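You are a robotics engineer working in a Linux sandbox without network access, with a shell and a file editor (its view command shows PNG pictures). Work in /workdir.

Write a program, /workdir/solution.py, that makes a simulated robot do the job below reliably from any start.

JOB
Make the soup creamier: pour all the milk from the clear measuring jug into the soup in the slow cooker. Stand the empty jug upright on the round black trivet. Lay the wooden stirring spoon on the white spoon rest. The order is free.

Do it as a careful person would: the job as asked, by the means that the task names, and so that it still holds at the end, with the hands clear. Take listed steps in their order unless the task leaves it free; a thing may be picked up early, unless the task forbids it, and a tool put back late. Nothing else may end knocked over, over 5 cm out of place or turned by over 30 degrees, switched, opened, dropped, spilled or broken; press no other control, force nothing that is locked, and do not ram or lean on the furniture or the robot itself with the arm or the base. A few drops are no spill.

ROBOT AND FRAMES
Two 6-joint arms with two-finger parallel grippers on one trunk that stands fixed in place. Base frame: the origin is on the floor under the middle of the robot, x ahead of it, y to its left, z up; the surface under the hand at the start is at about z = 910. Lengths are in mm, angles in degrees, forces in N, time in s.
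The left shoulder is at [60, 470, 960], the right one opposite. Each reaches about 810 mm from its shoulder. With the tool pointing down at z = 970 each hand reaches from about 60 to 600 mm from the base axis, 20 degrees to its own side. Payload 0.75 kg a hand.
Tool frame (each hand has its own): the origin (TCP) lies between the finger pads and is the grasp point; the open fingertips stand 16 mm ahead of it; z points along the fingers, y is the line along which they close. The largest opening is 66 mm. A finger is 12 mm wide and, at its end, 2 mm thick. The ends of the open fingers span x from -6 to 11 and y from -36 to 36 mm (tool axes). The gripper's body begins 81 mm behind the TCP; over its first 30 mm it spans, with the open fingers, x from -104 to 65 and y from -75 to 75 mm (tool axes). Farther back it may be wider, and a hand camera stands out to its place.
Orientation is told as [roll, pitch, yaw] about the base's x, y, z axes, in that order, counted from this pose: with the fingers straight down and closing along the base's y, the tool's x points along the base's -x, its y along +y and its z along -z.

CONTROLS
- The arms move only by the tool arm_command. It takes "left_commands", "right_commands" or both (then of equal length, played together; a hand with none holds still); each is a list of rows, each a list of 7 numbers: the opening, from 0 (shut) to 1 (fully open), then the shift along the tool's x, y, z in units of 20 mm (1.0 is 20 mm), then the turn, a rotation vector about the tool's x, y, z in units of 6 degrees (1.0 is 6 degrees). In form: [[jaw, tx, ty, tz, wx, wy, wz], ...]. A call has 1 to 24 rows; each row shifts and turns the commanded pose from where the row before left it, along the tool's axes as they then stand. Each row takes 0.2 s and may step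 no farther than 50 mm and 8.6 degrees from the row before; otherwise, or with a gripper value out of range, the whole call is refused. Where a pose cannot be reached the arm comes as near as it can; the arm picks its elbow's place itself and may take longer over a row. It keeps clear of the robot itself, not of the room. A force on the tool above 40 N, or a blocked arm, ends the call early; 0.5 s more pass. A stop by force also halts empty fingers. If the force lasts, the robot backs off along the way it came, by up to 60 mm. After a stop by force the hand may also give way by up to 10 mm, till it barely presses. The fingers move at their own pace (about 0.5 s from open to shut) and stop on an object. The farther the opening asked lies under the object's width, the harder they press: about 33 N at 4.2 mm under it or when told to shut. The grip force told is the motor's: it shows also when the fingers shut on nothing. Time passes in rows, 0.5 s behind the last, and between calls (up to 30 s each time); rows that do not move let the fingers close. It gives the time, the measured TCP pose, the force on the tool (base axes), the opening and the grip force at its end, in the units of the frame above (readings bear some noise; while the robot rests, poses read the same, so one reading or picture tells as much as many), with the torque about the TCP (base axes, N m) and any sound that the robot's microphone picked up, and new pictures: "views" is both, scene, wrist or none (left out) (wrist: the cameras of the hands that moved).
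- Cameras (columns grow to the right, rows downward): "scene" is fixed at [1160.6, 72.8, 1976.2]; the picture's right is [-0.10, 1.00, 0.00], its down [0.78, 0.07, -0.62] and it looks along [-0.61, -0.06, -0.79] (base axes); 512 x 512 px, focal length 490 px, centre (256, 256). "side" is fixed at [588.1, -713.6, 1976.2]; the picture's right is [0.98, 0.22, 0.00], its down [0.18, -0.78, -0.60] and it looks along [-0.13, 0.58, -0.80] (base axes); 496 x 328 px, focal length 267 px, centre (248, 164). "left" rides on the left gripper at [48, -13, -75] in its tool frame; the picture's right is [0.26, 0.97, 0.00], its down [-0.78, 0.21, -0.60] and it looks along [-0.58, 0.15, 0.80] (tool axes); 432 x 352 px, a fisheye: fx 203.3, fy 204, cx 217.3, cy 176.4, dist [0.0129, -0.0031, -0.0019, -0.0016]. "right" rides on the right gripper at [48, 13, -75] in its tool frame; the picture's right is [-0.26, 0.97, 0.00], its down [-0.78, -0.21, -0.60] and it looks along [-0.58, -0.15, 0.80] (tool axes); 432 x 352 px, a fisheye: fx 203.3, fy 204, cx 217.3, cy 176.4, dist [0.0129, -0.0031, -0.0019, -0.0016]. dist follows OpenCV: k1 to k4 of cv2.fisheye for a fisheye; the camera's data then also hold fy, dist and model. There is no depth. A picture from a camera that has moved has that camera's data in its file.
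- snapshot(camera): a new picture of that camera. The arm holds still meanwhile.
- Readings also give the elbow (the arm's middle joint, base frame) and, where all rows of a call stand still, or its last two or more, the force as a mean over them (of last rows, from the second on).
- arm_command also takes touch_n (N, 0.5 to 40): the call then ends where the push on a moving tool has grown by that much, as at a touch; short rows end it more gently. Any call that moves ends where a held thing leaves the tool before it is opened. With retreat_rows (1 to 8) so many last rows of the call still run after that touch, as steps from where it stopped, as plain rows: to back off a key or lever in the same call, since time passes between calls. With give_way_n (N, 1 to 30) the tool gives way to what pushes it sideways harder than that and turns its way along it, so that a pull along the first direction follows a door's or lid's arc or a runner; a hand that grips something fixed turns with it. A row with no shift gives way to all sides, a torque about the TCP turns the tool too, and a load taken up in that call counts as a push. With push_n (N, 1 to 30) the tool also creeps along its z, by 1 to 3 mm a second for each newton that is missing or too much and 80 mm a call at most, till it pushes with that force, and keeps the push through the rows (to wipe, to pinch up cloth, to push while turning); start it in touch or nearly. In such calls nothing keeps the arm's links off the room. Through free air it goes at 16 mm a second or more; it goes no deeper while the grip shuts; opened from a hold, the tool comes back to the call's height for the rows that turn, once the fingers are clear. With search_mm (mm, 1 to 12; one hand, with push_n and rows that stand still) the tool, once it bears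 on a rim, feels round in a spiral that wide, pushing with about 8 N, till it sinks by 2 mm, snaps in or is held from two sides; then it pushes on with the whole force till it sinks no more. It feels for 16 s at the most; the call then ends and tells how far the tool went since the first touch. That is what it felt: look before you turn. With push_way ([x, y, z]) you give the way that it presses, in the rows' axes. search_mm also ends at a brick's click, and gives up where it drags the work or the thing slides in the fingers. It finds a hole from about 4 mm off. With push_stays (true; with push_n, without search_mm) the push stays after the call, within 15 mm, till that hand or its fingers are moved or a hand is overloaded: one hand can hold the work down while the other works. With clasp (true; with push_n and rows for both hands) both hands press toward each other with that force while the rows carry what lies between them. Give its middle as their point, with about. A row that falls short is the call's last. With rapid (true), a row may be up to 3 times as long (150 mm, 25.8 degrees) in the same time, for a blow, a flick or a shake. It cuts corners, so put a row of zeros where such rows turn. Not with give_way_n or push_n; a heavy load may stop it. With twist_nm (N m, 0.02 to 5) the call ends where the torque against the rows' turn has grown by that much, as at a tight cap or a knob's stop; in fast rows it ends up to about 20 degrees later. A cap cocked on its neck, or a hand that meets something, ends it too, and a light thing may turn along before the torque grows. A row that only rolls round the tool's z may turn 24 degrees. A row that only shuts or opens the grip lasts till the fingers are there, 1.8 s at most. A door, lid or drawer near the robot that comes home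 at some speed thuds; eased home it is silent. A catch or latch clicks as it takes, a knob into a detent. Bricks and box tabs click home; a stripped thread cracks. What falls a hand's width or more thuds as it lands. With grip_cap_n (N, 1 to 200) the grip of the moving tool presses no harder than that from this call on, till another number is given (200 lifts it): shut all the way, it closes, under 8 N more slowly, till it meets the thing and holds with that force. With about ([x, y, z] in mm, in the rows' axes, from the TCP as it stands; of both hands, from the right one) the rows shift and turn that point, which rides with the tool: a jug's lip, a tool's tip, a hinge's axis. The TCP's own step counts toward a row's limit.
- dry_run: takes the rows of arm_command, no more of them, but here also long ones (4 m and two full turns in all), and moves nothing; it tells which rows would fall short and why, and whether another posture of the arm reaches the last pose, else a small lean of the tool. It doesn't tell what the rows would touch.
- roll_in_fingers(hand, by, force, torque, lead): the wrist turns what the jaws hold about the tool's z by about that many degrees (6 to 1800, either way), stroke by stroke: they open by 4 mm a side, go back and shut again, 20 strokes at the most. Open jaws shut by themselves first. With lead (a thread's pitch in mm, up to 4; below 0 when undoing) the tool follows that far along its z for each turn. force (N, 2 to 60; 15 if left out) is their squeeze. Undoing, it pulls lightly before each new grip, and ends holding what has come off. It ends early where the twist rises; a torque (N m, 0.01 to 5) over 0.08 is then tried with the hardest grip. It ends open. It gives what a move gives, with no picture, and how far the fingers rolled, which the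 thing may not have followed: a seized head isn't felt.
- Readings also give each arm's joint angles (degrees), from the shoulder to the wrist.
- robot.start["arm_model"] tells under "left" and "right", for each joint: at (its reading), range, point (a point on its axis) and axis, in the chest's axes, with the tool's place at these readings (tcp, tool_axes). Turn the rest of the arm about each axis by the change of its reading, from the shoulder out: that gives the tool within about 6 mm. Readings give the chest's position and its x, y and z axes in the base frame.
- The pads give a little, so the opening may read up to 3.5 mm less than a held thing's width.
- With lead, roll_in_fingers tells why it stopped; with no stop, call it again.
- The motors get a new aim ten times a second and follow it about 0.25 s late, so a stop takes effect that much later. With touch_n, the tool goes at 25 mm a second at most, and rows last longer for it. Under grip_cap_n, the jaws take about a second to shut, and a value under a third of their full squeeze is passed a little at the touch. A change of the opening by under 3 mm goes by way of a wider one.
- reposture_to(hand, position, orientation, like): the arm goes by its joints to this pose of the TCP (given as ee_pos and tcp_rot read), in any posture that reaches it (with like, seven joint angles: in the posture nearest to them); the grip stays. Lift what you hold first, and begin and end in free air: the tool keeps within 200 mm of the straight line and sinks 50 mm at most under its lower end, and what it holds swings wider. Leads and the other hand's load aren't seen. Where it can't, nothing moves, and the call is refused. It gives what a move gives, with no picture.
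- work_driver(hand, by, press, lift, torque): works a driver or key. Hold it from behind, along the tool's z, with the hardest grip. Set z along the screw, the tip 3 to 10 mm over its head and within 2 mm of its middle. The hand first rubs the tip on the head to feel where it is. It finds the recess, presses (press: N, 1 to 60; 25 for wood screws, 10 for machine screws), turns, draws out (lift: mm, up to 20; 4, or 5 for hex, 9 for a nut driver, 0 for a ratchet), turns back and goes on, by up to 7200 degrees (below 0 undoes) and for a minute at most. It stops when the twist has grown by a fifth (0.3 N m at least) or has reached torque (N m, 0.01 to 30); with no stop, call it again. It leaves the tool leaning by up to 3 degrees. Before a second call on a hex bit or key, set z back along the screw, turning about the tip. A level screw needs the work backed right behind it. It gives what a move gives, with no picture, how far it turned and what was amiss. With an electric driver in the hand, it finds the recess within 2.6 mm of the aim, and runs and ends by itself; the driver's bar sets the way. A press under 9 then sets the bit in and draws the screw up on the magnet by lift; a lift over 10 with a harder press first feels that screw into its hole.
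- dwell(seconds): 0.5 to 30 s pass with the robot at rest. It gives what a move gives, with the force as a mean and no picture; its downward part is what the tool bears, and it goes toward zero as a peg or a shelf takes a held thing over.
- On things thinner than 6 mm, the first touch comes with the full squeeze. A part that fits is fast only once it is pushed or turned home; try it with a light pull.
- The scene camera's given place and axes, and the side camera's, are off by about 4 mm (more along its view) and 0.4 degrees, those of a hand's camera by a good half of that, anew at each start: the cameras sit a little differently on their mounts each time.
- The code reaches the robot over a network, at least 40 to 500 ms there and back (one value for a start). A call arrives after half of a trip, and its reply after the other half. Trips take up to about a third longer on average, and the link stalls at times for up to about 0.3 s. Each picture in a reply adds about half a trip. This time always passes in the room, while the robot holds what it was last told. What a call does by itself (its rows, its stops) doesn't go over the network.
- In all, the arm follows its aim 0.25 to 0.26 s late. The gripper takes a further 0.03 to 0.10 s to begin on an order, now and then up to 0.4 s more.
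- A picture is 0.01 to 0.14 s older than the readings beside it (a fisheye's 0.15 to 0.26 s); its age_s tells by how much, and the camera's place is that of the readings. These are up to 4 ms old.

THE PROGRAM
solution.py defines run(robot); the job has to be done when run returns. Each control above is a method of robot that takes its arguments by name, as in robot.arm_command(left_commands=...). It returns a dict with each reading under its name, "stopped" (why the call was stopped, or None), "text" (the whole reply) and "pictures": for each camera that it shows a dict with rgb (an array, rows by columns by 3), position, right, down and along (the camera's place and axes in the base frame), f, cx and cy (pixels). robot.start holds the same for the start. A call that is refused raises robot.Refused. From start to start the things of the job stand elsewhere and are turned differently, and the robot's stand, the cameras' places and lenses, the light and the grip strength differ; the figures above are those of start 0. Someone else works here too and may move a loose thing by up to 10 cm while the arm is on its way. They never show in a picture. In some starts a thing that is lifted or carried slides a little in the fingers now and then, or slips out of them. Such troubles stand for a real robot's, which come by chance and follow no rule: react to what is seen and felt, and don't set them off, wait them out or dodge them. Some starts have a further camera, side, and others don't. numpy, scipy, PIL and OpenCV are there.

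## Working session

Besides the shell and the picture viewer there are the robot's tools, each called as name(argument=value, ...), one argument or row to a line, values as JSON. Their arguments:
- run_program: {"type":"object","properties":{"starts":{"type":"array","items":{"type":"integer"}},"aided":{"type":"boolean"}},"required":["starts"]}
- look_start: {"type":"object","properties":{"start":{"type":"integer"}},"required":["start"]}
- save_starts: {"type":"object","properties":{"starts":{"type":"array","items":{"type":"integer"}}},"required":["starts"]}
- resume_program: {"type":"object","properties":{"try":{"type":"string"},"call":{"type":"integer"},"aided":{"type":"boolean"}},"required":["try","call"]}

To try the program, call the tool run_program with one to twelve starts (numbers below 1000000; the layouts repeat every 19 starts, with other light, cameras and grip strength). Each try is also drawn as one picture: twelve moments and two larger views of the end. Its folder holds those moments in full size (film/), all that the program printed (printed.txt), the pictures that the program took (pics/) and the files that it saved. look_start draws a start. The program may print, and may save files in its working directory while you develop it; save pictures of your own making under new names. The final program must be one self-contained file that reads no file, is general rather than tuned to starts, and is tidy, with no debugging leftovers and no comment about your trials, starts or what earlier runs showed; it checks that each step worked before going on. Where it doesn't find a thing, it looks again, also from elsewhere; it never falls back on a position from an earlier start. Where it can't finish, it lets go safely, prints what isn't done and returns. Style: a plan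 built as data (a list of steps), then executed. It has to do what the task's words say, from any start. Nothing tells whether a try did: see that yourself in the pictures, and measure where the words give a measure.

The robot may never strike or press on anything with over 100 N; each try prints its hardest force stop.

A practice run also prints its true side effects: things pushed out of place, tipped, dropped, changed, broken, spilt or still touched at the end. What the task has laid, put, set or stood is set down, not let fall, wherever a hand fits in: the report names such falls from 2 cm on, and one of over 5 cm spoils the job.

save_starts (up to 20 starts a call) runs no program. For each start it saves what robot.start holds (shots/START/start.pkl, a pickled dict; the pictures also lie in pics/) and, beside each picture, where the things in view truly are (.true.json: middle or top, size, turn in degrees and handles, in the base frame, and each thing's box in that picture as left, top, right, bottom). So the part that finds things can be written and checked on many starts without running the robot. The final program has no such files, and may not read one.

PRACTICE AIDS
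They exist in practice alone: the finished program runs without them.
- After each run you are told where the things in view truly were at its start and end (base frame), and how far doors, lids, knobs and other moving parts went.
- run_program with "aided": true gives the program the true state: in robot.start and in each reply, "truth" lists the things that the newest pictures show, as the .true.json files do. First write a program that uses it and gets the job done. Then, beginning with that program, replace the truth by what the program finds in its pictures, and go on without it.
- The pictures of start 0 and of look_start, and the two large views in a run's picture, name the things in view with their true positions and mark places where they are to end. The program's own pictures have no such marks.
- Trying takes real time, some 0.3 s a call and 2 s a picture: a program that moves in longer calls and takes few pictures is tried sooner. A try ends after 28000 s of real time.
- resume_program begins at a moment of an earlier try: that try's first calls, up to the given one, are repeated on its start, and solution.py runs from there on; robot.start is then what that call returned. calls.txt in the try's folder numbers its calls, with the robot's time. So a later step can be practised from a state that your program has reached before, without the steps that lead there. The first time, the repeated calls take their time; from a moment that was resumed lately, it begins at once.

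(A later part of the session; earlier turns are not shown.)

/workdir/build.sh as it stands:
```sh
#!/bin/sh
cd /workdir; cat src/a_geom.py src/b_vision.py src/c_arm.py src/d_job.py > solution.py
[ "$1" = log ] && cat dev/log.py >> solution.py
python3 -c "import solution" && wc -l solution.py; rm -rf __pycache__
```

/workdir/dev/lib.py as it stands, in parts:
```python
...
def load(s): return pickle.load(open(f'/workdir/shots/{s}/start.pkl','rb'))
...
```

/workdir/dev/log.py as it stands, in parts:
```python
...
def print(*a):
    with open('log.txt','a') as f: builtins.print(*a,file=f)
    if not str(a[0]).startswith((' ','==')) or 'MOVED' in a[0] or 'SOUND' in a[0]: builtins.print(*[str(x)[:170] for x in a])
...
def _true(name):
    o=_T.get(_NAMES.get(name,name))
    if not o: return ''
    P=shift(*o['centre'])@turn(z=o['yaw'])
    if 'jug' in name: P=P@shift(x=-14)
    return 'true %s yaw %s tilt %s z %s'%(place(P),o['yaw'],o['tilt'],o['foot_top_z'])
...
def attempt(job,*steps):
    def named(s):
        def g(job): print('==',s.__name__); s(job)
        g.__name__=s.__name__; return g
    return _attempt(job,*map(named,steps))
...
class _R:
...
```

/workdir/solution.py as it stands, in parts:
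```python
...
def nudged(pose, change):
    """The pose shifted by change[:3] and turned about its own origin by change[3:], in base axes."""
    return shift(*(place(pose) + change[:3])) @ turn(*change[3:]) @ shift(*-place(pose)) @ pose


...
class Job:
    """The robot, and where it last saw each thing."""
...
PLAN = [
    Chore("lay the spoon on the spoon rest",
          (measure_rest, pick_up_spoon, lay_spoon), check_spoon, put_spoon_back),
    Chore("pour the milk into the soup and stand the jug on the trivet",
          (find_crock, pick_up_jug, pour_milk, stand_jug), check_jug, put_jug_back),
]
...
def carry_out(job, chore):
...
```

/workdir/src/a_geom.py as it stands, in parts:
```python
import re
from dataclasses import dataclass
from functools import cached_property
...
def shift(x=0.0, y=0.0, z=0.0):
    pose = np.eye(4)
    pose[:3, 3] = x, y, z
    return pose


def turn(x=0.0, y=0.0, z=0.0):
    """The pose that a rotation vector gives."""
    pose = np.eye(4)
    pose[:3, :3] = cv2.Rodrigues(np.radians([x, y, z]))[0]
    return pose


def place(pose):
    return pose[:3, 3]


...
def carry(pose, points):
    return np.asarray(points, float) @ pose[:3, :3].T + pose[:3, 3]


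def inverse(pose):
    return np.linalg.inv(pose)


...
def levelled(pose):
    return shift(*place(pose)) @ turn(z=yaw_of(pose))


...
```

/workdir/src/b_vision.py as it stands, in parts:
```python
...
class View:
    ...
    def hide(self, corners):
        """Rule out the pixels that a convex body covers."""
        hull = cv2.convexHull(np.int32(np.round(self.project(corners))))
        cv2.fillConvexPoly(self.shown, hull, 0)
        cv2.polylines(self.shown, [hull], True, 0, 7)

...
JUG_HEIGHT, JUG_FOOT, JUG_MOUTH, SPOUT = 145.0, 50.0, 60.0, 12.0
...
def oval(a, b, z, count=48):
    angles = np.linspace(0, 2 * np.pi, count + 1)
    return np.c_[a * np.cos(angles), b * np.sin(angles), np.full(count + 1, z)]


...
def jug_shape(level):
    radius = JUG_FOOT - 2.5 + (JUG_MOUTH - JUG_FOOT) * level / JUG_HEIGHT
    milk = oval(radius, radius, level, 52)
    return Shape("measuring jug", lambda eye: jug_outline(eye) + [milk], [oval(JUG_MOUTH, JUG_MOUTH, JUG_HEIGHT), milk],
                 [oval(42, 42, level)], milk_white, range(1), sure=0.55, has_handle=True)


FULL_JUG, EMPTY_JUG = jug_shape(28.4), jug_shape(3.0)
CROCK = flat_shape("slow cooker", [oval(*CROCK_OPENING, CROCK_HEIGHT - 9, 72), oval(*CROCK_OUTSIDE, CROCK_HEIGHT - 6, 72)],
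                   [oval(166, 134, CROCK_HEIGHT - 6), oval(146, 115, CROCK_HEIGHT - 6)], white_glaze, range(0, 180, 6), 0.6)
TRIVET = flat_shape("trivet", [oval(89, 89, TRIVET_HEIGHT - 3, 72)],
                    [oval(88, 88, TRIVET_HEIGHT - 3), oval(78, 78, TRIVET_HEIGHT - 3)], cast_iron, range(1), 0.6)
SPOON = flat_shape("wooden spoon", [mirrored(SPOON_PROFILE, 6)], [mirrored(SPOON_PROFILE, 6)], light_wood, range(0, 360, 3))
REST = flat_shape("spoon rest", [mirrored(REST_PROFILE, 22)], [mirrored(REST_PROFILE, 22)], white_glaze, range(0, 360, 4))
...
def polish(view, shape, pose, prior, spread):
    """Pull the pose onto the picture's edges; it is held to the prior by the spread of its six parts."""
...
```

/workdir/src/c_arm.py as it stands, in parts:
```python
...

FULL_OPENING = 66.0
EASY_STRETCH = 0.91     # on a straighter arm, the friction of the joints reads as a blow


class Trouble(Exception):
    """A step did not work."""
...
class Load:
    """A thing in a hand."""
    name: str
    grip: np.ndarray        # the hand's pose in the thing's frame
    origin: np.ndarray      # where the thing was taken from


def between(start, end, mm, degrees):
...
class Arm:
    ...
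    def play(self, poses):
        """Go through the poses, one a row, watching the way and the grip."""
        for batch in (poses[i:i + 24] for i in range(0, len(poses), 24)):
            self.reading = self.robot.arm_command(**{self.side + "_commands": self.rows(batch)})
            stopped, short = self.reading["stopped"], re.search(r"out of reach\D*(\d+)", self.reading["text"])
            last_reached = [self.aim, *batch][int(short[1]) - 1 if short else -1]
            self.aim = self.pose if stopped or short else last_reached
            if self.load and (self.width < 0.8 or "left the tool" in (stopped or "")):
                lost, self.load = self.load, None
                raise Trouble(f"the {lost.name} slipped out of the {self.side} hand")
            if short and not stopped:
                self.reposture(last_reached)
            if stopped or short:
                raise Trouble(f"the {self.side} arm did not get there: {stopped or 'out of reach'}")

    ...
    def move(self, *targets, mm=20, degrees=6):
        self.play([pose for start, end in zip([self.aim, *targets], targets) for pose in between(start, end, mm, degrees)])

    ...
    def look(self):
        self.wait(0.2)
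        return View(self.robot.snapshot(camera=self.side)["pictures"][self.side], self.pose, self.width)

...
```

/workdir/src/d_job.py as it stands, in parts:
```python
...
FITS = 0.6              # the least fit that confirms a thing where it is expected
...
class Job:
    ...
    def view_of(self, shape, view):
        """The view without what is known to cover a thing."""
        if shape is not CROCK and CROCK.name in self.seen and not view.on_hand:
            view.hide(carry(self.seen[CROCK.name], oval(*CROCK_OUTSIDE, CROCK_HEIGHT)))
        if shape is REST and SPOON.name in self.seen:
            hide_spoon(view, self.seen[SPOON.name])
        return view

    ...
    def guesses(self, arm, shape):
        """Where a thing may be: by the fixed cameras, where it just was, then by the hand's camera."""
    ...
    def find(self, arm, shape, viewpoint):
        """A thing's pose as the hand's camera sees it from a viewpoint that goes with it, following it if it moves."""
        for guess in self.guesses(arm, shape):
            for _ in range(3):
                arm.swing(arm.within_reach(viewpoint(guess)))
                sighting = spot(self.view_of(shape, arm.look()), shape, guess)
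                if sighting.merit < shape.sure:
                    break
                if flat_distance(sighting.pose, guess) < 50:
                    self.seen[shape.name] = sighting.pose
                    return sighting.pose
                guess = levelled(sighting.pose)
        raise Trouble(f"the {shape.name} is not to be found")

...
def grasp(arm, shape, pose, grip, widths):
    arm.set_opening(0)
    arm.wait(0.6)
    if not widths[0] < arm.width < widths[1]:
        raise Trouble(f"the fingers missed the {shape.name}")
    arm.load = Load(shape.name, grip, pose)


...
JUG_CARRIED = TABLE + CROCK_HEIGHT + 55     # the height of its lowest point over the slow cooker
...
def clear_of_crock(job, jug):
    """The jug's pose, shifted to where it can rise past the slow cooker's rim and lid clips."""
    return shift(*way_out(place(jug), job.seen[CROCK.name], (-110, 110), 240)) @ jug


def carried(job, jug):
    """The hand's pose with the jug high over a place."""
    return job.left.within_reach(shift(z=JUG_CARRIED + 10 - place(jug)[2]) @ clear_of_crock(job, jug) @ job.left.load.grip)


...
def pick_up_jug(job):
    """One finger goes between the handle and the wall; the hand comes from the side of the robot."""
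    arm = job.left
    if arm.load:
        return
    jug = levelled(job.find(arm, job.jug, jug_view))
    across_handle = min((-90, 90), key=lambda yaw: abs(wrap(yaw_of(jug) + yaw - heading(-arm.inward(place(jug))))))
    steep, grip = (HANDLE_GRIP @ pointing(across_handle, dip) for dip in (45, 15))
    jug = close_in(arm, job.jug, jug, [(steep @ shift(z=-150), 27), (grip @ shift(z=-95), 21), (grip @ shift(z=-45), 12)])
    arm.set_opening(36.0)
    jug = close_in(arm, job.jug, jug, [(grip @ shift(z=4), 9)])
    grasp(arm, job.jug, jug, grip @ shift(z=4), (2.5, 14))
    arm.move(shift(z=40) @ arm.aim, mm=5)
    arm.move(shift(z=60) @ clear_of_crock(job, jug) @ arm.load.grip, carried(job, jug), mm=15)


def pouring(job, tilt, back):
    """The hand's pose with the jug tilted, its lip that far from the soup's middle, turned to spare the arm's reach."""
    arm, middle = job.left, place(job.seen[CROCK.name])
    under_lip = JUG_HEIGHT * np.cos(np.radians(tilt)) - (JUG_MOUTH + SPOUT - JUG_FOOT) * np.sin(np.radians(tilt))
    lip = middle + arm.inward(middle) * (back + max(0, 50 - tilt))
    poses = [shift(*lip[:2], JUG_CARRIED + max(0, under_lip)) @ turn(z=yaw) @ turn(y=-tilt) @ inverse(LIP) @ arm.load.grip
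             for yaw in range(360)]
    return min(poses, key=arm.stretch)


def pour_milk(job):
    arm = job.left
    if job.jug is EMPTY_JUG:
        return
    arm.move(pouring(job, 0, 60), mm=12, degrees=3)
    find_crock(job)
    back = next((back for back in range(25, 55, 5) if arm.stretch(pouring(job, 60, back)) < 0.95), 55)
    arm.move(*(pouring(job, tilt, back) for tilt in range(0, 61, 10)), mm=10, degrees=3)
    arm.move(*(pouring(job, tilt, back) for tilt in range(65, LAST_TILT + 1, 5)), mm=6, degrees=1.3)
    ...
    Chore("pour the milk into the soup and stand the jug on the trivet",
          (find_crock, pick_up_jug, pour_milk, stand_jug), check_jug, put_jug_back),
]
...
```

```bash
cd /workdir && cat > dev/sub.py <<'EOF'
def sub(path, old, new):
    s=open(path).read(); assert s.count(old)==1,(path,old,s.count(old)); open(path,'w').write(s.replace(old,new))
EOF
python3 - <<'EOF'
exec(open('dev/sub.py').read())
sub('src/c_arm.py','''FULL_OPENING = 66.0
''','''FULL_OPENING = 66.0
SHUT = 0.8              # under this width, the fingertips have met
''')
sub('src/c_arm.py','''    origin: np.ndarray      # where the thing was taken from
''','''    origin: np.ndarray      # where the thing was taken from
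    hooked: bool            # it hangs on a finger by a handle, even when the fingertips meet
''')
sub('src/c_arm.py','''if self.load and (self.width < 0.8 or "left the tool" in (stopped or "")):''','''if self.load and not self.load.hooked and (self.width < SHUT or "left the tool" in (stopped or "")):''')

sub('src/b_vision.py','''FULL_JUG, EMPTY_JUG = jug_shape(28.4), jug_shape(3.0)
''','''FULL_JUG, EMPTY_JUG = jug_shape(28.4), jug_shape(3.0)
JUG_HANDLE = replace(EMPTY_JUG, outline=handle_outline)
''')
sub('src/a_geom.py','from dataclasses import dataclass','from dataclasses import dataclass, replace')

sub('src/d_job.py','arm.load = Load(shape.name, grip, pose)','arm.load = Load(shape.name, grip, pose, shape.has_handle)')
sub('src/d_job.py','''        if shape is REST and SPOON.name in self.seen:
''','''        if shape is TRIVET and self.left.load and not view.on_hand:
            view.hide(carry(self.left.pose @ inverse(self.left.load.grip), oval(JUG_MOUTH, JUG_MOUTH, JUG_HEIGHT)))
        if shape is REST and SPOON.name in self.seen:
''')
sub('src/d_job.py','''        for guess in self.guesses(arm, shape):
            for _ in range(3):
                arm.swing''','''        for guess in self.guesses(arm, shape):
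            for _ in range(3):
                if np.linalg.norm(place(guess) - arm.shoulder) > sum(arm.links):
                    break
                arm.swing''')
sub('src/d_job.py','''    grasp(arm, job.jug, jug, grip @ shift(z=4), (2.5, 14))
    arm.move(shift(z=40) @ arm.aim, mm=5)
    arm.move(shift(z=60) @ clear_of_crock(job, jug) @ arm.load.grip, carried(job, jug), mm=15)
''','''    grasp(arm, job.jug, jug, grip @ shift(z=4), (2.5, 14))


def lift_jug(job):
    arm = job.left
    if place(arm.aim)[2] < JUG_CARRIED + 50:
        jug = levelled(arm.pose @ inverse(arm.load.grip))
        arm.move(shift(z=40) @ arm.aim, mm=5)
        arm.move(shift(z=60) @ clear_of_crock(job, jug) @ arm.load.grip, carried(job, jug), mm=15)


def check_grip(job):
    """If the fingertips have met, the hand's camera tells whether the handle has only slid farther in."""
    arm = job.left
    if arm.width > SHUT:
        return
    view = arm.look()
    slid = [arm.pose @ shift(z=-deeper) @ turn(y=swung) @ inverse(arm.load.grip)
            for deeper in range(0, 46, 15) for swung in (-15, 0, 15)]
    if max(polish(view, JUG_HANDLE, jug, jug, np.full(6, 8.0)).fit for jug in slid) < FITS:
        arm.load = None
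        raise Trouble("the jug slipped out of the left hand")
''')
sub('src/d_job.py','(find_crock, pick_up_jug, pour_milk, stand_jug)','(find_crock, pick_up_jug, lift_jug, check_grip, pour_milk, check_grip, stand_jug)')
EOF
./build.sh log; python3 - <<'EOF'
import pickle,numpy as np
d=pickle.load(open('/workdir/shots/0/start.pkl','rb'));m=d['arm_model']['left']
s,e,w=(np.array(m['point'][i]) for i in(1,3,5));print(s,[np.linalg.norm(l) for l in(e-s,w-e,m['tcp']-w)],m['range'])
EOF
```

```text
1164 solution.py
[ 60. 470.   0.] [np.float64(305.8098919263404), np.float64(300.03804758730183), np.float64(199.70312967001794)] [[-175.0, 175.0], [-104.0, 70.0], [0.0, 0.0], [2.0, 178.0], [-175.0, 175.0], [-105.0, 126.0], [-175.0, 175.0]]
```

```bash
cd /workdir && cp dev/log.py dev/log_base.py && cat > dev/scen.py <<'EOF'

# ======== development scenarios
import os, hashlib
_run2=run
def _which(robot):
    return SCENARIOS.get(_SIG.get(hashlib.md5(np.round(robot.start['pictures']['scene']['position'],1).tobytes()).hexdigest()[:8]),{})
def run(robot):
    sc=_which(robot); print('SCENARIO',sc)
    R=_R(robot)
    if sc.get('noside'): R.start=dict(R.start,pictures={k:v for k,v in R.start['pictures'].items() if k!='side'})
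    job=Job(R)
    if 'spoon' in sc:
        dx,dy,dyaw=sc['spoon']
        attempt(job,measure_rest,pick_up_spoon)
        if job.right.load:
            job.right.load.origin=nudged(job.right.load.origin,np.array([dx,dy,0,0,0,dyaw])); attempt(job,put_spoon_back,park)
    if 'jug' in sc:
        dx,dy,dyaw=sc['jug']
        attempt(job,find_crock,pick_up_jug,lift_jug)
        if job.left.load:
            job.left.load.origin=nudged(job.left.load.origin,np.array([dx,dy,0,0,0,dyaw])); attempt(job,put_jug_back,park)
    job.seen.clear(); print('PREPARED',_true('measuring jug'),_true('wooden spoon'))
    if 'late' in sc:
        f=Job.find; todo=dict(sc['late'])
        def find(self,arm,shape,vp):
            p=f(self,arm,shape,vp)
            if shape.name in todo:
                dx,dy,dyaw=todo.pop(shape.name); p=self.seen[shape.name]=nudged(p,np.array([dx,dy,0,0,0,dyaw]))
            return p
        Job.find=find
    plan=PLAN
    if sc.get('redo'):
        def once(c):
            st=[True]
            def check(job):
                c.check(job)
                if st[0]: st[0]=False; raise Trouble('forced redo')
            check.__name__=c.check.__name__
            return replace(c,check=check)
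        plan=[once(c) for c in PLAN]
    if sc.get('shut'):
        globals()['SHUT']=11.0
    if 'only' in sc: plan=[plan[sc['only']]]
    for c in plan: print('RESULT',carry_out(job,c),c.words)
EOF
cat > dev/mk.py <<'EOF'
# mk.py "{start: scenario}" -> builds a scenario solution.py
import sys,pickle,hashlib,numpy as np,subprocess
sc=eval(sys.argv[1]); sig={}
for i in sc:
    d=pickle.load(open(f'/workdir/shots/{i}/start.pkl','rb')); sig[hashlib.md5(np.round(d['pictures']['scene']['position'],1).tobytes()).hexdigest()[:8]]=i
assert len(sig)==len(sc)
subprocess.run(['/workdir/build.sh','log'])
open('/workdir/solution.py','a').write('\nSCENARIOS=%r\n_SIG=%r\n'%(sc,sig)+open('/workdir/dev/scen.py').read())
EOF
python3 dev/mk.py "{40:dict(noside=1,redo=1),42:dict(noside=1,redo=1,shut=1),41:dict(jug=(-20,100,20),only=1),48:dict(jug=(-30,95,-20),only=1),43:dict(late={'wooden spoon':(0,45,0),'spoon rest':(0,-45,0),'measuring jug':(35,20,0),'trivet':(30,-80,0)})}"
```

```text
1164 solution.py
```

run_program(
  starts=[40,42,41,48,43],
  aided=true,
)

```text
start 40: the program ran to its end; ended at 507 s after 373 calls; force stops 0; side effects: none; picture: runs/018_start40/film.png
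truly, at the start (base frame, mm): measuring jug middle [380.0, 165.0, 983.0], turned 90.0 degrees; stoneware crock middle [650.0, 250.0, 1055.0], turned 76.0 degrees; trivet middle [420.0, -80.0, 920.0], turned 90.0 degrees; wooden spoon middle [399.0, -350.0, 917.0], turned 90.0 degrees; spoon rest middle [508.0, -420.0, 925.0], turned -98.0 degrees; pepper shaker middle [360.0, -580.0, 954.0], turned 130.0 degrees; carrot piece middle [590.0, 351.0, 1094.0], turned 76.0 degrees; potato chunk middle [583.0, 311.0, 1093.0], turned 76.0 degrees; potato chunk middle [593.0, 349.0, 1072.0], turned 76.0 degrees; potato chunk middle [592.0, 311.0, 1072.0], turned 76.0 degrees; carrot piece middle [574.0, 273.0, 1093.0], turned 76.0 degrees; beef crumble middle [600.0, 313.0, 1094.0], turned 76.0 degrees; potato chunk middle [591.0, 311.0, 1040.0], turned 76.0 degrees; melting cheese piece middle [626.0, 348.0, 1097.0], turned 76.0 degrees; potato chunk middle [589.0, 275.0, 1072.0], turned 76.0 degrees; carrot piece middle [603.0, 285.0, 1094.0], turned 76.0 degrees
truly, at the end (base frame, mm): measuring jug middle [429.0, -75.0, 1001.0], turned 62.0 degrees; stoneware crock middle [650.0, 250.0, 1055.0], turned 76.0 degrees; trivet middle [420.0, -80.0, 920.0], turned 90.0 degrees; wooden spoon middle [507.0, -406.0, 932.0], turned -96.0 degrees; spoon rest middle [508.0, -421.0, 925.0], turned -98.0 degrees; pepper shaker middle [360.0, -580.0, 954.0], turned 130.0 degrees; carrot piece middle [590.0, 351.0, 1094.0], turned 76.0 degrees; potato chunk middle [583.0, 311.0, 1093.0], turned 76.0 degrees; potato chunk middle [593.0, 349.0, 1072.0], turned 76.0 degrees; potato chunk middle [592.0, 311.0, 1072.0], turned 76.0 degrees; carrot piece middle [574.0, 273.0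, 1093.0], turned 76.0 degrees; beef crumble middle [600.0, 313.0, 1094.0], turned 76.0 degrees; potato chunk middle [591.0, 311.0, 1040.0], turned 76.0 degrees; melting cheese piece middle [626.0, 348.0, 1097.0], turned 76.0 degrees; slow cooker cord middle [348.0, 345.0, 822.0]; potato chunk middle [589.0, 275.0, 1072.0], turned 76.0 degrees
truly, parts that move: left lid clip turns from 90 (shut) to 16 (open) degrees: 16 at the start, 16 to 16 on the way, 16 at the end; right lid clip turns from 90 (shut) to 16 (open) degrees: 16 at the start, 16 to 16 on the way, 16 at the end
SCENARIO {'noside': 1, 'redo': 1}
PREPARED true [380. 151. 983.] yaw 90.0 tilt 1 z [909.0, 1056.0] true [ 399. -350.  917.] yaw 90.0 tilt 3 z [909.0, 925.0]
check spoon: forced redo
pick up spoon: the fingers missed the wooden spoon
pick up spoon: the fingers missed the wooden spoon
measure rest: the right arm did not get there: out of reach
measure rest: the spoon rest is not to be found
RESULT False lay the spoon on the spoon rest
check jug: forced redo
RESULT True pour the milk into the soup and stand the jug on the trivet

start 42: the program ran to its end; ended at 402 s after 265 calls; force stops 0; side effects: milk jug tipped; spilled 165 ml or g; milk jug was dropped, not set down; something was spilt; picture: runs/018_start42/film.png
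truly, at the start (base frame, mm): measuring jug middle [369.0, 124.0, 983.0], turned -98.0 degrees; stoneware crock middle [650.0, 250.0, 1055.0], turned 76.0 degrees; trivet middle [420.0, -80.0, 920.0], turned 90.0 degrees; wooden spoon middle [399.0, -350.0, 917.0], turned 90.0 degrees; spoon rest middle [507.0, -350.0, 925.0], turned -94.0 degrees; pepper shaker middle [360.0, -580.0, 954.0], turned 130.0 degrees; carrot piece middle [590.0, 351.0, 1094.0], turned 76.0 degrees; potato chunk middle [583.0, 311.0, 1093.0], turned 76.0 degrees; potato chunk middle [593.0, 349.0, 1072.0], turned 76.0 degrees; potato chunk middle [592.0, 311.0, 1072.0], turned 76.0 degrees; carrot piece middle [574.0, 273.0, 1093.0], turned 76.0 degrees; beef chunk middle [597.0, 345.0, 1041.0], turned 76.0 degrees; beef crumble middle [600.0, 313.0, 1094.0], turned 76.0 degrees; potato chunk middle [591.0, 311.0, 1040.0], turned 76.0 degrees; melting cheese piece middle [626.0, 348.0, 1097.0], turned 76.0 degrees; potato chunk middle [589.0, 275.0, 1072.0], turned 76.0 degrees
truly, at the end (base frame, mm): measuring jug middle [430.0, 251.0, 980.0], turned -24.0 degrees; stoneware crock middle [650.0, 250.0, 1055.0], turned 76.0 degrees; trivet middle [420.0, -80.0, 920.0], turned 90.0 degrees; wooden spoon middle [505.0, -335.0, 932.0], turned -94.0 degrees; spoon rest middle [509.0, -350.0, 925.0], turned -94.0 degrees; pepper shaker middle [360.0, -580.0, 954.0], turned 130.0 degrees; carrot piece middle [590.0, 351.0, 1094.0], turned 76.0 degrees; potato chunk middle [583.0, 311.0, 1093.0], turned 76.0 degrees; potato chunk middle [593.0, 349.0, 1072.0], turned 76.0 degrees; potato chunk middle [592.0, 311.0, 1072.0], turned 76.0 degrees; carrot piece middle [574.0, 273.0,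 1093.0], turned 76.0 degrees; beef chunk middle [597.0, 345.0, 1041.0], turned 76.0 degrees; beef crumble middle [600.0, 313.0, 1094.0], turned 76.0 degrees; potato chunk middle [591.0, 311.0, 1040.0], turned 76.0 degrees; melting cheese piece middle [626.0, 348.0, 1097.0], turned 76.0 degrees; slow cooker cord middle [348.0, 345.0, 822.0]
truly, parts that move: left lid clip turns from 90 (shut) to 16 (open) degrees: 16 at the start, 16 to 16 on the way, 16 at the end
SCENARIO {'noside': 1, 'redo': 1, 'shut': 1}
PREPARED true [370.9 137.9 983. ] yaw -98.0 tilt 1 z [909.0, 1057.0] true [ 399. -350.  917.] yaw 90.0 tilt 3 z [909.0, 925.0]
check spoon: forced redo
RESULT True lay the spoon on the spoon rest
check grip: the jug slipped out of the left hand
   MOVED measuring jug [353.0, 131.0, 1241.0] -97.0 -> [355.0, 82.0, 1192.0] -87.0 t 247.0
   MOVED measuring jug [355.0, 82.0, 1192.0] -87.0 -> [430.0, 252.0, 980.0] -24.0 t 251.3
   SOUND heard: thud
pick up jug: the measuring jug is not to be found
pick up jug: the measuring jug is not to be found
pick up jug: the measuring jug is not to be found
pick up jug: the measuring jug is not to be found
RESULT False pour the milk into the soup and stand the jug on the trivet

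start 41: the program ran to its end; ended at 211 s after 128 calls; force stops 0; side effects: none; picture: runs/018_start41/film.png
truly, at the start (base frame, mm): measuring jug middle [330.0, 215.0, 983.0], turned 90.0 degrees; stoneware crock middle [600.0, 300.0, 1055.0], turned 76.0 degrees; trivet middle [370.0, -30.0, 920.0], turned 90.0 degrees; wooden spoon middle [349.0, -300.0, 917.0], turned 90.0 degrees; spoon rest middle [484.0, -317.0, 925.0], turned -90.0 degrees; pepper shaker middle [310.0, -530.0, 954.0], turned 130.0 degrees; potato chunk middle [533.0, 361.0, 1093.0], turned 76.0 degrees; potato chunk middle [543.0, 399.0, 1072.0], turned 76.0 degrees; potato chunk middle [542.0, 361.0, 1072.0], turned 76.0 degrees; beef crumble middle [550.0, 363.0, 1094.0], turned 76.0 degrees; melting cheese piece middle [576.0, 398.0, 1097.0], turned 76.0 degrees; potato chunk middle [539.0, 325.0, 1072.0], turned 76.0 degrees; potato chunk middle [547.0, 313.0, 1094.0], turned 76.0 degrees; beef chunk middle [538.0, 326.0, 1044.0], turned 76.0 degrees; potato chunk middle [580.0, 388.0, 1071.0], turned 76.0 degrees; potato chunk middle [586.0, 378.0, 1099.0], turned 76.0 degrees
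truly, at the end (base frame, mm): measuring jug middle [383.0, -14.0, 1001.0], turned 62.0 degrees; stoneware crock middle [600.0, 300.0, 1055.0], turned 76.0 degrees; trivet middle [370.0, -30.0, 920.0], turned 90.0 degrees; wooden spoon middle [349.0, -300.0, 917.0], turned 90.0 degrees; spoon rest middle [484.0, -317.0, 925.0], turned -90.0 degrees; pepper shaker middle [310.0, -530.0, 954.0], turned 130.0 degrees; potato chunk middle [533.0, 361.0, 1093.0], turned 76.0 degrees; potato chunk middle [543.0, 399.0, 1072.0], turned 76.0 degrees; beef crumble middle [550.0, 363.0, 1094.0], turned 76.0 degrees; potato chunk middle [539.0, 325.0, 1072.0], turned 76.0 degrees; potato chunk middle [547.0, 313.0, 1094.0], turned 76.0 degrees; beef chunk middle [538.0, 326.0, 1044.0], turned 76.0 degrees; potato chunk middle [586.0, 378.0, 1099.0], turned 76.0 degrees; potato chunk middle [603.0, 416.0, 1100.0], turned 76.0 degrees; potato chunk middle [540.0, 324.0, 1010.0], turned 76.0 degrees; potato chunk middle [586.0, 348.0, 1069.0], turned 76.0 degrees
truly, parts that move: left lid clip turns from 90 (shut) to 16 (open) degrees: 16 at the start, 16 to 16 on the way, 16 at the end; right lid clip turns from 90 (shut) to 16 (open) degrees: 16 at the start, 16 to 16 on the way, 16 at the end
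SCENARIO {'jug': (-20, 100, 20), 'only': 1}
PREPARED true [318.2 295.  982. ] yaw 112.0 tilt 0 z [910.0, 1055.0] true [ 349. -300.  917.] yaw 90.0 tilt 3 z [909.0, 925.0]
RESULT True pour the milk into the soup and stand the jug on the trivet

start 48: the program ran to its end; ended at 215 s after 124 calls; force stops 0; side effects: none; picture: runs/018_start48/film.png
truly, at the start (base frame, mm): measuring jug middle [336.0, 176.0, 983.0], turned -95.0 degrees; stoneware crock middle [600.0, 300.0, 1055.0], turned 76.0 degrees; trivet middle [370.0, -30.0, 920.0], turned 90.0 degrees; wooden spoon middle [349.0, -300.0, 917.0], turned 90.0 degrees; spoon rest middle [459.0, -333.0, 925.0], turned 85.0 degrees; pepper shaker middle [310.0, -530.0, 954.0], turned 130.0 degrees; potato chunk middle [533.0, 361.0, 1093.0], turned 76.0 degrees; potato chunk middle [543.0, 399.0, 1072.0], turned 76.0 degrees; carrot piece middle [524.0, 323.0, 1093.0], turned 76.0 degrees; potato chunk middle [542.0, 361.0, 1072.0], turned 76.0 degrees; beef crumble middle [550.0, 363.0, 1094.0], turned 76.0 degrees; beef chunk middle [547.0, 395.0, 1041.0], turned 76.0 degrees; potato chunk middle [541.0, 361.0, 1040.0], turned 76.0 degrees; melting cheese piece middle [576.0, 398.0, 1097.0], turned 76.0 degrees; carrot piece middle [553.0, 335.0, 1094.0], turned 76.0 degrees; potato chunk middle [539.0, 325.0, 1072.0], turned 76.0 degrees
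truly, at the end (base frame, mm): measuring jug middle [359.0, -33.0, 1001.0], turned -178.0 degrees; stoneware crock middle [600.0, 300.0, 1055.0], turned 76.0 degrees; trivet middle [370.0, -30.0, 920.0], turned 90.0 degrees; wooden spoon middle [349.0, -300.0, 917.0], turned 90.0 degrees; spoon rest middle [459.0, -333.0, 925.0], turned 85.0 degrees; pepper shaker middle [310.0, -530.0, 954.0], turned 130.0 degrees; potato chunk middle [533.0, 361.0, 1093.0], turned 76.0 degrees; potato chunk middle [543.0, 399.0, 1072.0], turned 76.0 degrees; carrot piece middle [524.0, 323.0, 1093.0], turned 76.0 degrees; potato chunk middle [542.0, 361.0, 1072.0], turned 76.0 degrees; beef crumble middle [550.0, 363.0, 1094.0], turned 76.0 degrees; beef chunk middle [547.0, 395.0, 1041.0], turned 76.0 degrees; potato chunk middle [541.0, 361.0, 1040.0], turned 76.0 degrees; melting cheese piece middle [576.0, 398.0, 1097.0], turned 76.0 degrees; potato chunk middle [539.0, 325.0, 1072.0], turned 76.0 degrees; carrot piece middle [553.0, 335.0, 1094.0], turned 76.0 degrees
truly, parts that move: left lid clip turns from 90 (shut) to 16 (open) degrees: 16 at the start, 16 to 16 on the way, 16 at the end
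SCENARIO {'jug': (-30, 95, -20), 'only': 1}
PREPARED true [312.8 283.2 982. ] yaw -110.0 tilt 0 z [910.0, 1055.0] true [ 349. -300.  917.] yaw 90.0 tilt 3 z [909.0, 925.0]
RESULT True pour the milk into the soup and stand the jug on the trivet

start 43: the program ran to its end; ended at 261 s after 185 calls; force stops 0; side effects: none; picture: runs/018_start43/film.png
truly, at the start (base frame, mm): measuring jug middle [337.0, 74.0, 983.0], turned -87.0 degrees; stoneware crock middle [600.0, 200.0, 1055.0], turned 76.0 degrees; trivet middle [370.0, -130.0, 920.0], turned 90.0 degrees; wooden spoon middle [329.0, -405.0, 917.0], turned 80.0 degrees; spoon rest middle [488.0, -404.0, 925.0], turned -95.0 degrees; pepper shaker middle [310.0, -630.0, 954.0], turned 130.0 degrees; carrot piece middle [540.0, 301.0, 1094.0], turned 76.0 degrees; potato chunk middle [543.0, 299.0, 1072.0], turned 76.0 degrees; potato chunk middle [533.0, 261.0, 1093.0], turned 76.0 degrees; beef chunk middle [547.0, 295.0, 1041.0], turned 76.0 degrees; potato chunk middle [542.0, 261.0, 1072.0], turned 76.0 degrees; melting cheese piece middle [576.0, 298.0, 1097.0], turned 76.0 degrees; beef crumble middle [550.0, 263.0, 1094.0], turned 76.0 degrees; carrot piece middle [524.0, 223.0, 1093.0], turned 76.0 degrees; potato chunk middle [541.0, 261.0, 1040.0], turned 76.0 degrees; potato chunk middle [603.0, 316.0, 1100.0], turned 76.0 degrees
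truly, at the end (base frame, mm): measuring jug middle [358.0, -131.0, 1001.0], turned 175.0 degrees; stoneware crock middle [600.0, 200.0, 1055.0], turned 76.0 degrees; trivet middle [370.0, -130.0, 920.0], turned 90.0 degrees; wooden spoon middle [493.0, -388.0, 931.0], turned -97.0 degrees; spoon rest middle [489.0, -404.0, 925.0], turned -97.0 degrees; pepper shaker middle [310.0, -630.0, 954.0], turned 130.0 degrees; carrot piece middle [540.0, 301.0, 1094.0], turned 76.0 degrees; potato chunk middle [543.0, 299.0, 1072.0], turned 76.0 degrees; potato chunk middle [533.0, 261.0, 1093.0], turned 76.0 degrees; beef chunk middle [547.0, 295.0, 1041.0], turned 76.0 degrees; potato chunk middle [542.0, 261.0, 1072.0], turned 76.0 degrees; melting cheese piece middle [576.0, 298.0, 1097.0], turned 76.0 degrees; beef crumble middle [550.0, 263.0, 1094.0], turned 76.0 degrees; carrot piece middle [524.0, 223.0, 1093.0], turned 76.0 degrees; potato chunk middle [541.0, 261.0, 1040.0], turned 76.0 degrees; potato chunk middle [603.0, 316.0, 1100.0], turned 76.0 degrees
truly, parts that move: left lid clip turns from 90 (shut) to 16 (open) degrees: 16 at the start, 16 to 16 on the way, 16 at the end
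SCENARIO {'late': {'wooden spoon': (0, 45, 0), 'spoon rest': (0, -45, 0), 'measuring jug': (35, 20, 0), 'trivet': (30, -80, 0)}}
PREPARED true [336.3  88.  983. ] yaw -87.0 tilt 1 z [910.0, 1057.0] true [ 329. -405.  917.] yaw 80.0 tilt 1 z [910.0, 923.0]
RESULT True lay the spoon on the spoon rest
pick up jug: the measuring jug is no longer where it was
RESULT True pour the milk into the soup and stand the jug on the trivet
```

```bash
cd /workdir && sed -n '/forced redo/,/RESULT False/p' runs/018_start40/log.txt | grep -v "right move" | awk '/lower t/{l=$0;c++;next} {if(l!=""){print l; l=""} print}' | cut -c1-200 | sed 's/tilt \([0-9]*\) z/t\1 z/' | head -70; grep -B2 "grasped" runs/018_start42/log.txt | grep "right grasped" | cut -c1-200
```

```text
check spoon: forced redo
== draw_back
== measure_rest
   #15 scene search spoon rest [ 672.9  -25.3  910.7 -143.7   -0.1   -0. ] merit 0.57 fit 0.57 shown 1.00 col 0.95 true [ 509. -421.  925.] yaw -98.0 t7 z [904.0, 945.0]
   #16 right spot spoon rest [ 514.5 -439.2  931.3  -95.     0.9   -2.4] merit 0.80 fit 0.92 shown 0.52 col 0.85 true [ 509. -421.  925.] yaw -98.0 t7 z [904.0, 945.0]
   #17 right track spoon rest [ 519.  -441.   906.3  -98.    -3.7   -0.7] merit 0.53 fit 0.71 shown 1.00 col 0.45 true [ 509. -421.  925.] yaw -98.0 t7 z [904.0, 945.0]
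   #18 right track spoon rest [ 512.9 -433.8  908.5  -96.7   -5.    -1.1] merit 0.50 fit 0.72 shown 0.80 col 0.42 true [ 509. -421.  925.] yaw -98.0 t7 z [904.0, 945.0]
   #19 scene search spoon rest [ 726.5  -55.5  910.5 -123.3   -0.1    0. ] merit 0.59 fit 0.59 shown 1.00 col 0.98 true [ 509. -421.  925.] yaw -98.0 t7 z [904.0, 945.0]
== pick_up_spoon
   #20 scene search wooden spoon [ 515.1 -400.9  913.5  -98.6   -0.4    0.1] merit 0.90 fit 0.90 shown 1.00 col 0.96 true [ 514. -407.  931.] yaw -98.0 t5 z [918.0, 944.0]
   #21 right spot wooden spoon [ 533.9 -412.9  929.4  -98.7   -3.9   -2. ] merit 0.81 fit 0.81 shown 1.00 col 0.95 true [ 514. -407.  931.] yaw -98.0 t5 z [918.0, 944.0]
   #22 right track wooden spoon [ 524.2 -411.   923.4  -98.7   -6.3    0.5] merit 0.88 fit 0.88 shown 0.99 col 0.92 true [ 514. -407.  931.] yaw -98.0 t5 z [918.0, 944.0]
   #23 right track wooden spoon [ 518.8 -405.7  930.5  -97.4   -6.7   -2.8] merit 0.98 fit 0.98 shown 0.83 col 0.88 true [ 514. -407.  931.] yaw -98.0 t5 z [918.0, 944.0]
   right lower t 140 [ 513.1 -442.7  950.7] err [-1.2  0.1 -5.2] F [-11.6, -1.0, -5.8] tw 0.01 gf 0.0 w 41.9 q [  3.  20.  84.   0.  75. -79.]   
   #24 right track wooden spoon [ 514.8 -407.8  928.   -97.1   -1.5    2.9] merit 0.67 fit 0.67 shown 0.79 col 0.72 true [ 514. -407.  931.] yaw -98.0 t5 z [918.0, 944.0]
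   right grasped t 144 [ 513.9 -442.7  953.2] err [-0.4  0.1 -2.7] F [-5.0, -0.3, -1.9] tw -0.02 gf 24.0 w 0.2 q [  3.  20.  84.   0.  75. -79.]   
pick up spoon: the fingers missed the wooden spoon
== draw_back
== measure_rest
   #25 scene search spoon rest [ 725.9  -56.2  910.1 -123.    -0.     0. ] merit 0.59 fit 0.59 shown 1.00 col 0.98 true [ 509. -421.  925.] yaw -98.0 t7 z [904.0, 945.0]
   #26 right spot spoon rest [ 516.3 -438.   926.8  -94.8    0.3   -3.5] merit 0.82 fit 0.91 shown 0.54 col 0.77 true [ 509. -421.  925.] yaw -98.0 t7 z [904.0, 945.0]
   #27 right track spoon rest [ 519.  -440.4  905.4  -98.1   -4.1   -1.2] merit 0.55 fit 0.72 shown 1.00 col 0.46 true [ 509. -421.  925.] yaw -98.0 t7 z [904.0, 945.0]
   #28 right track spoon rest [ 512.9 -434.1  908.9  -96.8   -4.8   -2. ] merit 0.56 fit 0.78 shown 0.80 col 0.43 true [ 509. -421.  925.] yaw -98.0 t7 z [904.0, 945.0]
   #29 scene search spoon rest [ 726.2  -55.7  910.4 -123.2   -0.1    0. ] merit 0.59 fit 0.59 shown 1.00 col 0.98 true [ 509. -421.  925.] yaw -98.0 t7 z [904.0, 945.0]
== pick_up_spoon
   #30 scene search wooden spoon [ 513.4 -406.7  912.4  -98.4   -0.2    0. ] merit 0.85 fit 0.85 shown 1.00 col 0.97 true [ 513. -407.  931.] yaw -98.0 t4 z [919.0, 944.0]
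   #31 right spot wooden spoon [ 532.6 -412.3  930.1  -98.6   -4.6   -2.4] merit 0.85 fit 0.85 shown 1.00 col 0.94 true [ 513. -407.  931.] yaw -98.0 t4 z [919.0, 944.0]
   #32 right track wooden spoon [ 522.  -415.9  937.9  -98.2   -3.     0.1] merit 0.88 fit 0.88 shown 0.94 col 0.81 true [ 513. -407.  931.] yaw -98.0 t4 z [919.0, 944.0]
   #33 right track wooden spoon [ 518.  -407.5  929.2  -97.5   -6.2   -0.2] merit 0.90 fit 0.90 shown 0.83 col 0.88 true [ 513. -407.  931.] yaw -98.0 t4 z [919.0, 944.0]
   right lower t 196 [ 510.8 -444.2  951.5] err [-0.7  0.1 -4.8] F [-10.8, -1.2, -5.3] tw -0.01 gf 0.1 w 41.9 q [  3.  20.  84.   0.  75. -79.]   
   #34 right track wooden spoon [ 514.1 -404.5  927.6  -97.2   -2.3    2.1] merit 0.65 fit 0.65 shown 0.81 col 0.73 true [ 513. -407.  931.] yaw -98.0 t4 z [919.0, 944.0]
   right grasped t 200 [ 511.2 -443.9  954.1] err [-0.3  0.4 -2.2] F [-11.3, -0.8, -3.3] tw 0.01 gf 23.9 w 0.1 q [  3.  20.  84.   0.  76. -79.]   
pick up spoon: the fingers missed the wooden spoon
== draw_back
== measure_rest
   #35 scene search spoon rest [ 726.5  -55.7  910.1 -123.3   -0.     0. ] merit 0.59 fit 0.59 shown 1.00 col 0.98 true [ 508. -421.  925.] yaw -98.0 t7 z [904.0, 945.0]
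   #36 right spot spoon rest [ 526.7 -447.2  919.3  -95.5   -0.3   -1.3] merit 0.70 fit 0.82 shown 0.51 col 0.64 true [ 508. -421.  925.] yaw -98.0 t7 z [904.0, 945.0]
   #37 right search spoon rest [ 551.2   50.1  918.3 -177.2   -0.    -1.1] merit 0.60 fit 0.60 shown 0.93 col 0.78 true [ 508. -421.  925.] yaw -98.0 t7 z [904.0, 945.0]
   #38 right search spoon rest [ 805.  -434.2  908.6  -22.5   -0.4   -5.4] merit 0.60 fit 0.60 shown 0.86 col 0.84 true [ 508. -421.  925.] yaw -98.0 t7 z [904.0, 945.0]
   #39 right search spoon rest [ 572.3  -82.8  912.9 -176.7    0.3    1.1] merit 0.61 fit 0.61 shown 0.91 col 0.85 true [ 508. -421.  925.] yaw -98.0 t7 z [904.0, 945.0]
   #40 right search spoon rest [ 514.4  166.1  909.1 -154.     1.3   -1.4] merit 0.72 fit 0.72 shown 0.68 col 0.92 true [ 508. -421.  925.] yaw -98.0 t7 z [904.0, 945.0]
   REPOSTURE {'hand': 'right', 'position': [311.3247015515816, -40.33263330527075, 1164.730033062241], 'orientation': [-1.9743875205663072e-16, -24.000000000000007, -1.2222413878338495e-16], 'like': [
measure rest: the right arm did not get there: out of reach
== draw_back
== measure_rest
   #41 scene search spoon rest [ 673.1  -24.7  911.  -143.5   -0.1   -0. ] merit 0.61 fit 0.61 shown 1.00 col 0.94 true [ 508. -421.  925.] yaw -98.0 t7 z [904.0, 945.0]
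   #42 right spot spoon rest [ 521.3 -440.2  913.   -95.9   -0.3   -3. ] merit 0.65 fit 0.86 shown 0.50 col 0.54 true [ 508. -421.  925.] yaw -98.0 t7 z [904.0, 945.0]
   #43 right search spoon rest [ 551.5   50.2  916.3 -175.5    0.3   -0.1] merit 0.62 fit 0.62 shown 0.88 col 0.78 true [ 508. -421.  925.] yaw -98.0 t7 z [904.0, 945.0]
   #44 right search spoon rest [413.5 144.5 916.3  85.2  -1.6  -4.7] merit 0.54 fit 0.54 shown 1.00 col 0.75 true [ 508. -421.  925.] yaw -98.0 t7 z [904.0, 945.0]
   #45 right search spoon rest [ 567.5  -75.8  909.3 -178.6   -1.3    0.7] merit 0.65 fit 0.65 shown 0.82 col 0.84 true [ 508. -421.  925.] yaw -98.0 t7 z [904.0, 945.0]
   #46 right spot spoon rest [ 488.9   66.9  912.1 -166.     1.     1.4] merit 0.51 fit 0.51 shown 0.90 col 0.80 true [ 508. -421.  925.] yaw -98.0 t7 z [904.0, 945.0]
   #47 right search spoon rest [ 635.8 -294.4  911.8   75.6    1.     0.2] merit 0.67 fit 0.67 shown 0.86 col 0.98 true [ 508. -421.  925.] yaw -98.0 t7 z [904.0, 945.0]
   #48 right spot spoon rest [ 583.  -177.9  916.9 -165.8    1.     0.3] merit 0.42 fit 0.42 shown 0.83 col 0.98 true [ 508. -421.  925.] yaw -98.0 t7 z [904.0, 945.0]
measure rest: the spoon rest is not to be found
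== draw_back
RESULT False lay the spoon on the spoon rest
check jug: forced redo
== draw_back
== find_crock
   #64 scene search slow cooker [652.2 256.3 914.   76.3  -0.3   0.1] merit 0.71 fit 0.71 shown 1.00 col 1.00 true [ 650.  250. 1055.] yaw 76.0 t0 z [984.0, 1127.0]
== pick_up_jug
   #65 scene search measuring jug (empty) [420.  -85.7 918.5  62.2  -0.3  -0.2] merit 0.81 fit 0.81 shown 1.00 col 1.00 true [ 421.6  -84.5 1001. ] yaw 63.0 t0 z [929.0, 1074.0]
   left move t 425 [ 194.1   75.7 1187.6] err [-3.1  0.8 -2.6] F [0.7, 15.9, -11.9] tw 0.04 gf 0.0 w 65.8 q [ 89.  10.  61. -42. 104.  77.]   
   #66 left spot measuring jug (empty) [416.7 -72.2 912.7  63.8   1.5   1.7] merit 0.82 fit 0.82 shown 0.84 col 1.00 true [ 421.6  -84.5 1001. ] yaw 63.0 t0 z [929.0, 1074.0]
   left move t 431 [ 361.8   56.8 1111.8] err [-1.8 -3.5 -7. ] F [2.5, -8.5, 5.2] tw 0.04 gf 0.0 w 65.8 q [ 64.   7.  83. -31.  57.  47.]   
   #67 left track measuring jug (empty) [420.7 -76.1 921.2  63.2   0.7   1.4] merit 0.82 fit 0.82 shown 0.83 col 1.00 true [ 421.6  -84.5 1001. ] yaw 63.0 t0 z [929.0, 1074.0]
   left move t 438 [ 383.9   48.6 1050.4] err [-1.1 -0.4  2.1] F [0.7, -0.2, 5.7] tw -0.02 gf 0.1 w 65.8 q [ 66.   8. 109. -99.  38. 114.]   
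   #68 left track measuring jug (empty) [436.2 -74.9 927.6  66.8  -0.2  -0.2] merit 0.72 fit 0.74 shown 0.59 col 0.99 true [ 421.6  -84.5 1001. ] yaw 63.0 t0 z [929.0, 1074.0]
   #69 left track measuring jug (empty) [440.7 -78.1 926.6  66.8  -1.4  -4. ] merit 0.00 fit 0.82 shown 0.38 col 0.00 true [ 421.6  -84.5 1001. ] yaw 63.0 t0 z [929.0, 1074.0]
   #70 left track measuring jug (empty) [436.8 -78.6 928.5  66.2  -0.6  -0.7] merit 0.00 fit 0.85 shown 0.28 col 0.00 true [ 421.6  -84.5 1001. ] yaw 63.0 t0 z [929.0, 1074.0]
   right grasped t 60 [ 401.7 -327.7  927.9] err [1.5 0.7 1.5] F [-5.4, -2.0, -0.1] tw 0.02 gf 32.8 w 22.5 q [ 22.   7. 108.   0.  65. 111.]  true [ 401. -351.  917.] yaw 90.0 tilt 3 z [909.0, 925.0] 
   right grasped t 162 [ 507.8 -375.1  936.2] err [1.6 1.  5. ] F [-0.8, 0.4, 7.9] tw 0.05 gf 32.8 w 22.3 q [ 12.  22.  84.   0.  74. -76.]  true [ 509. -341.  932.] yaw -93.0 tilt 4 z [919.0, 945.0] 
```

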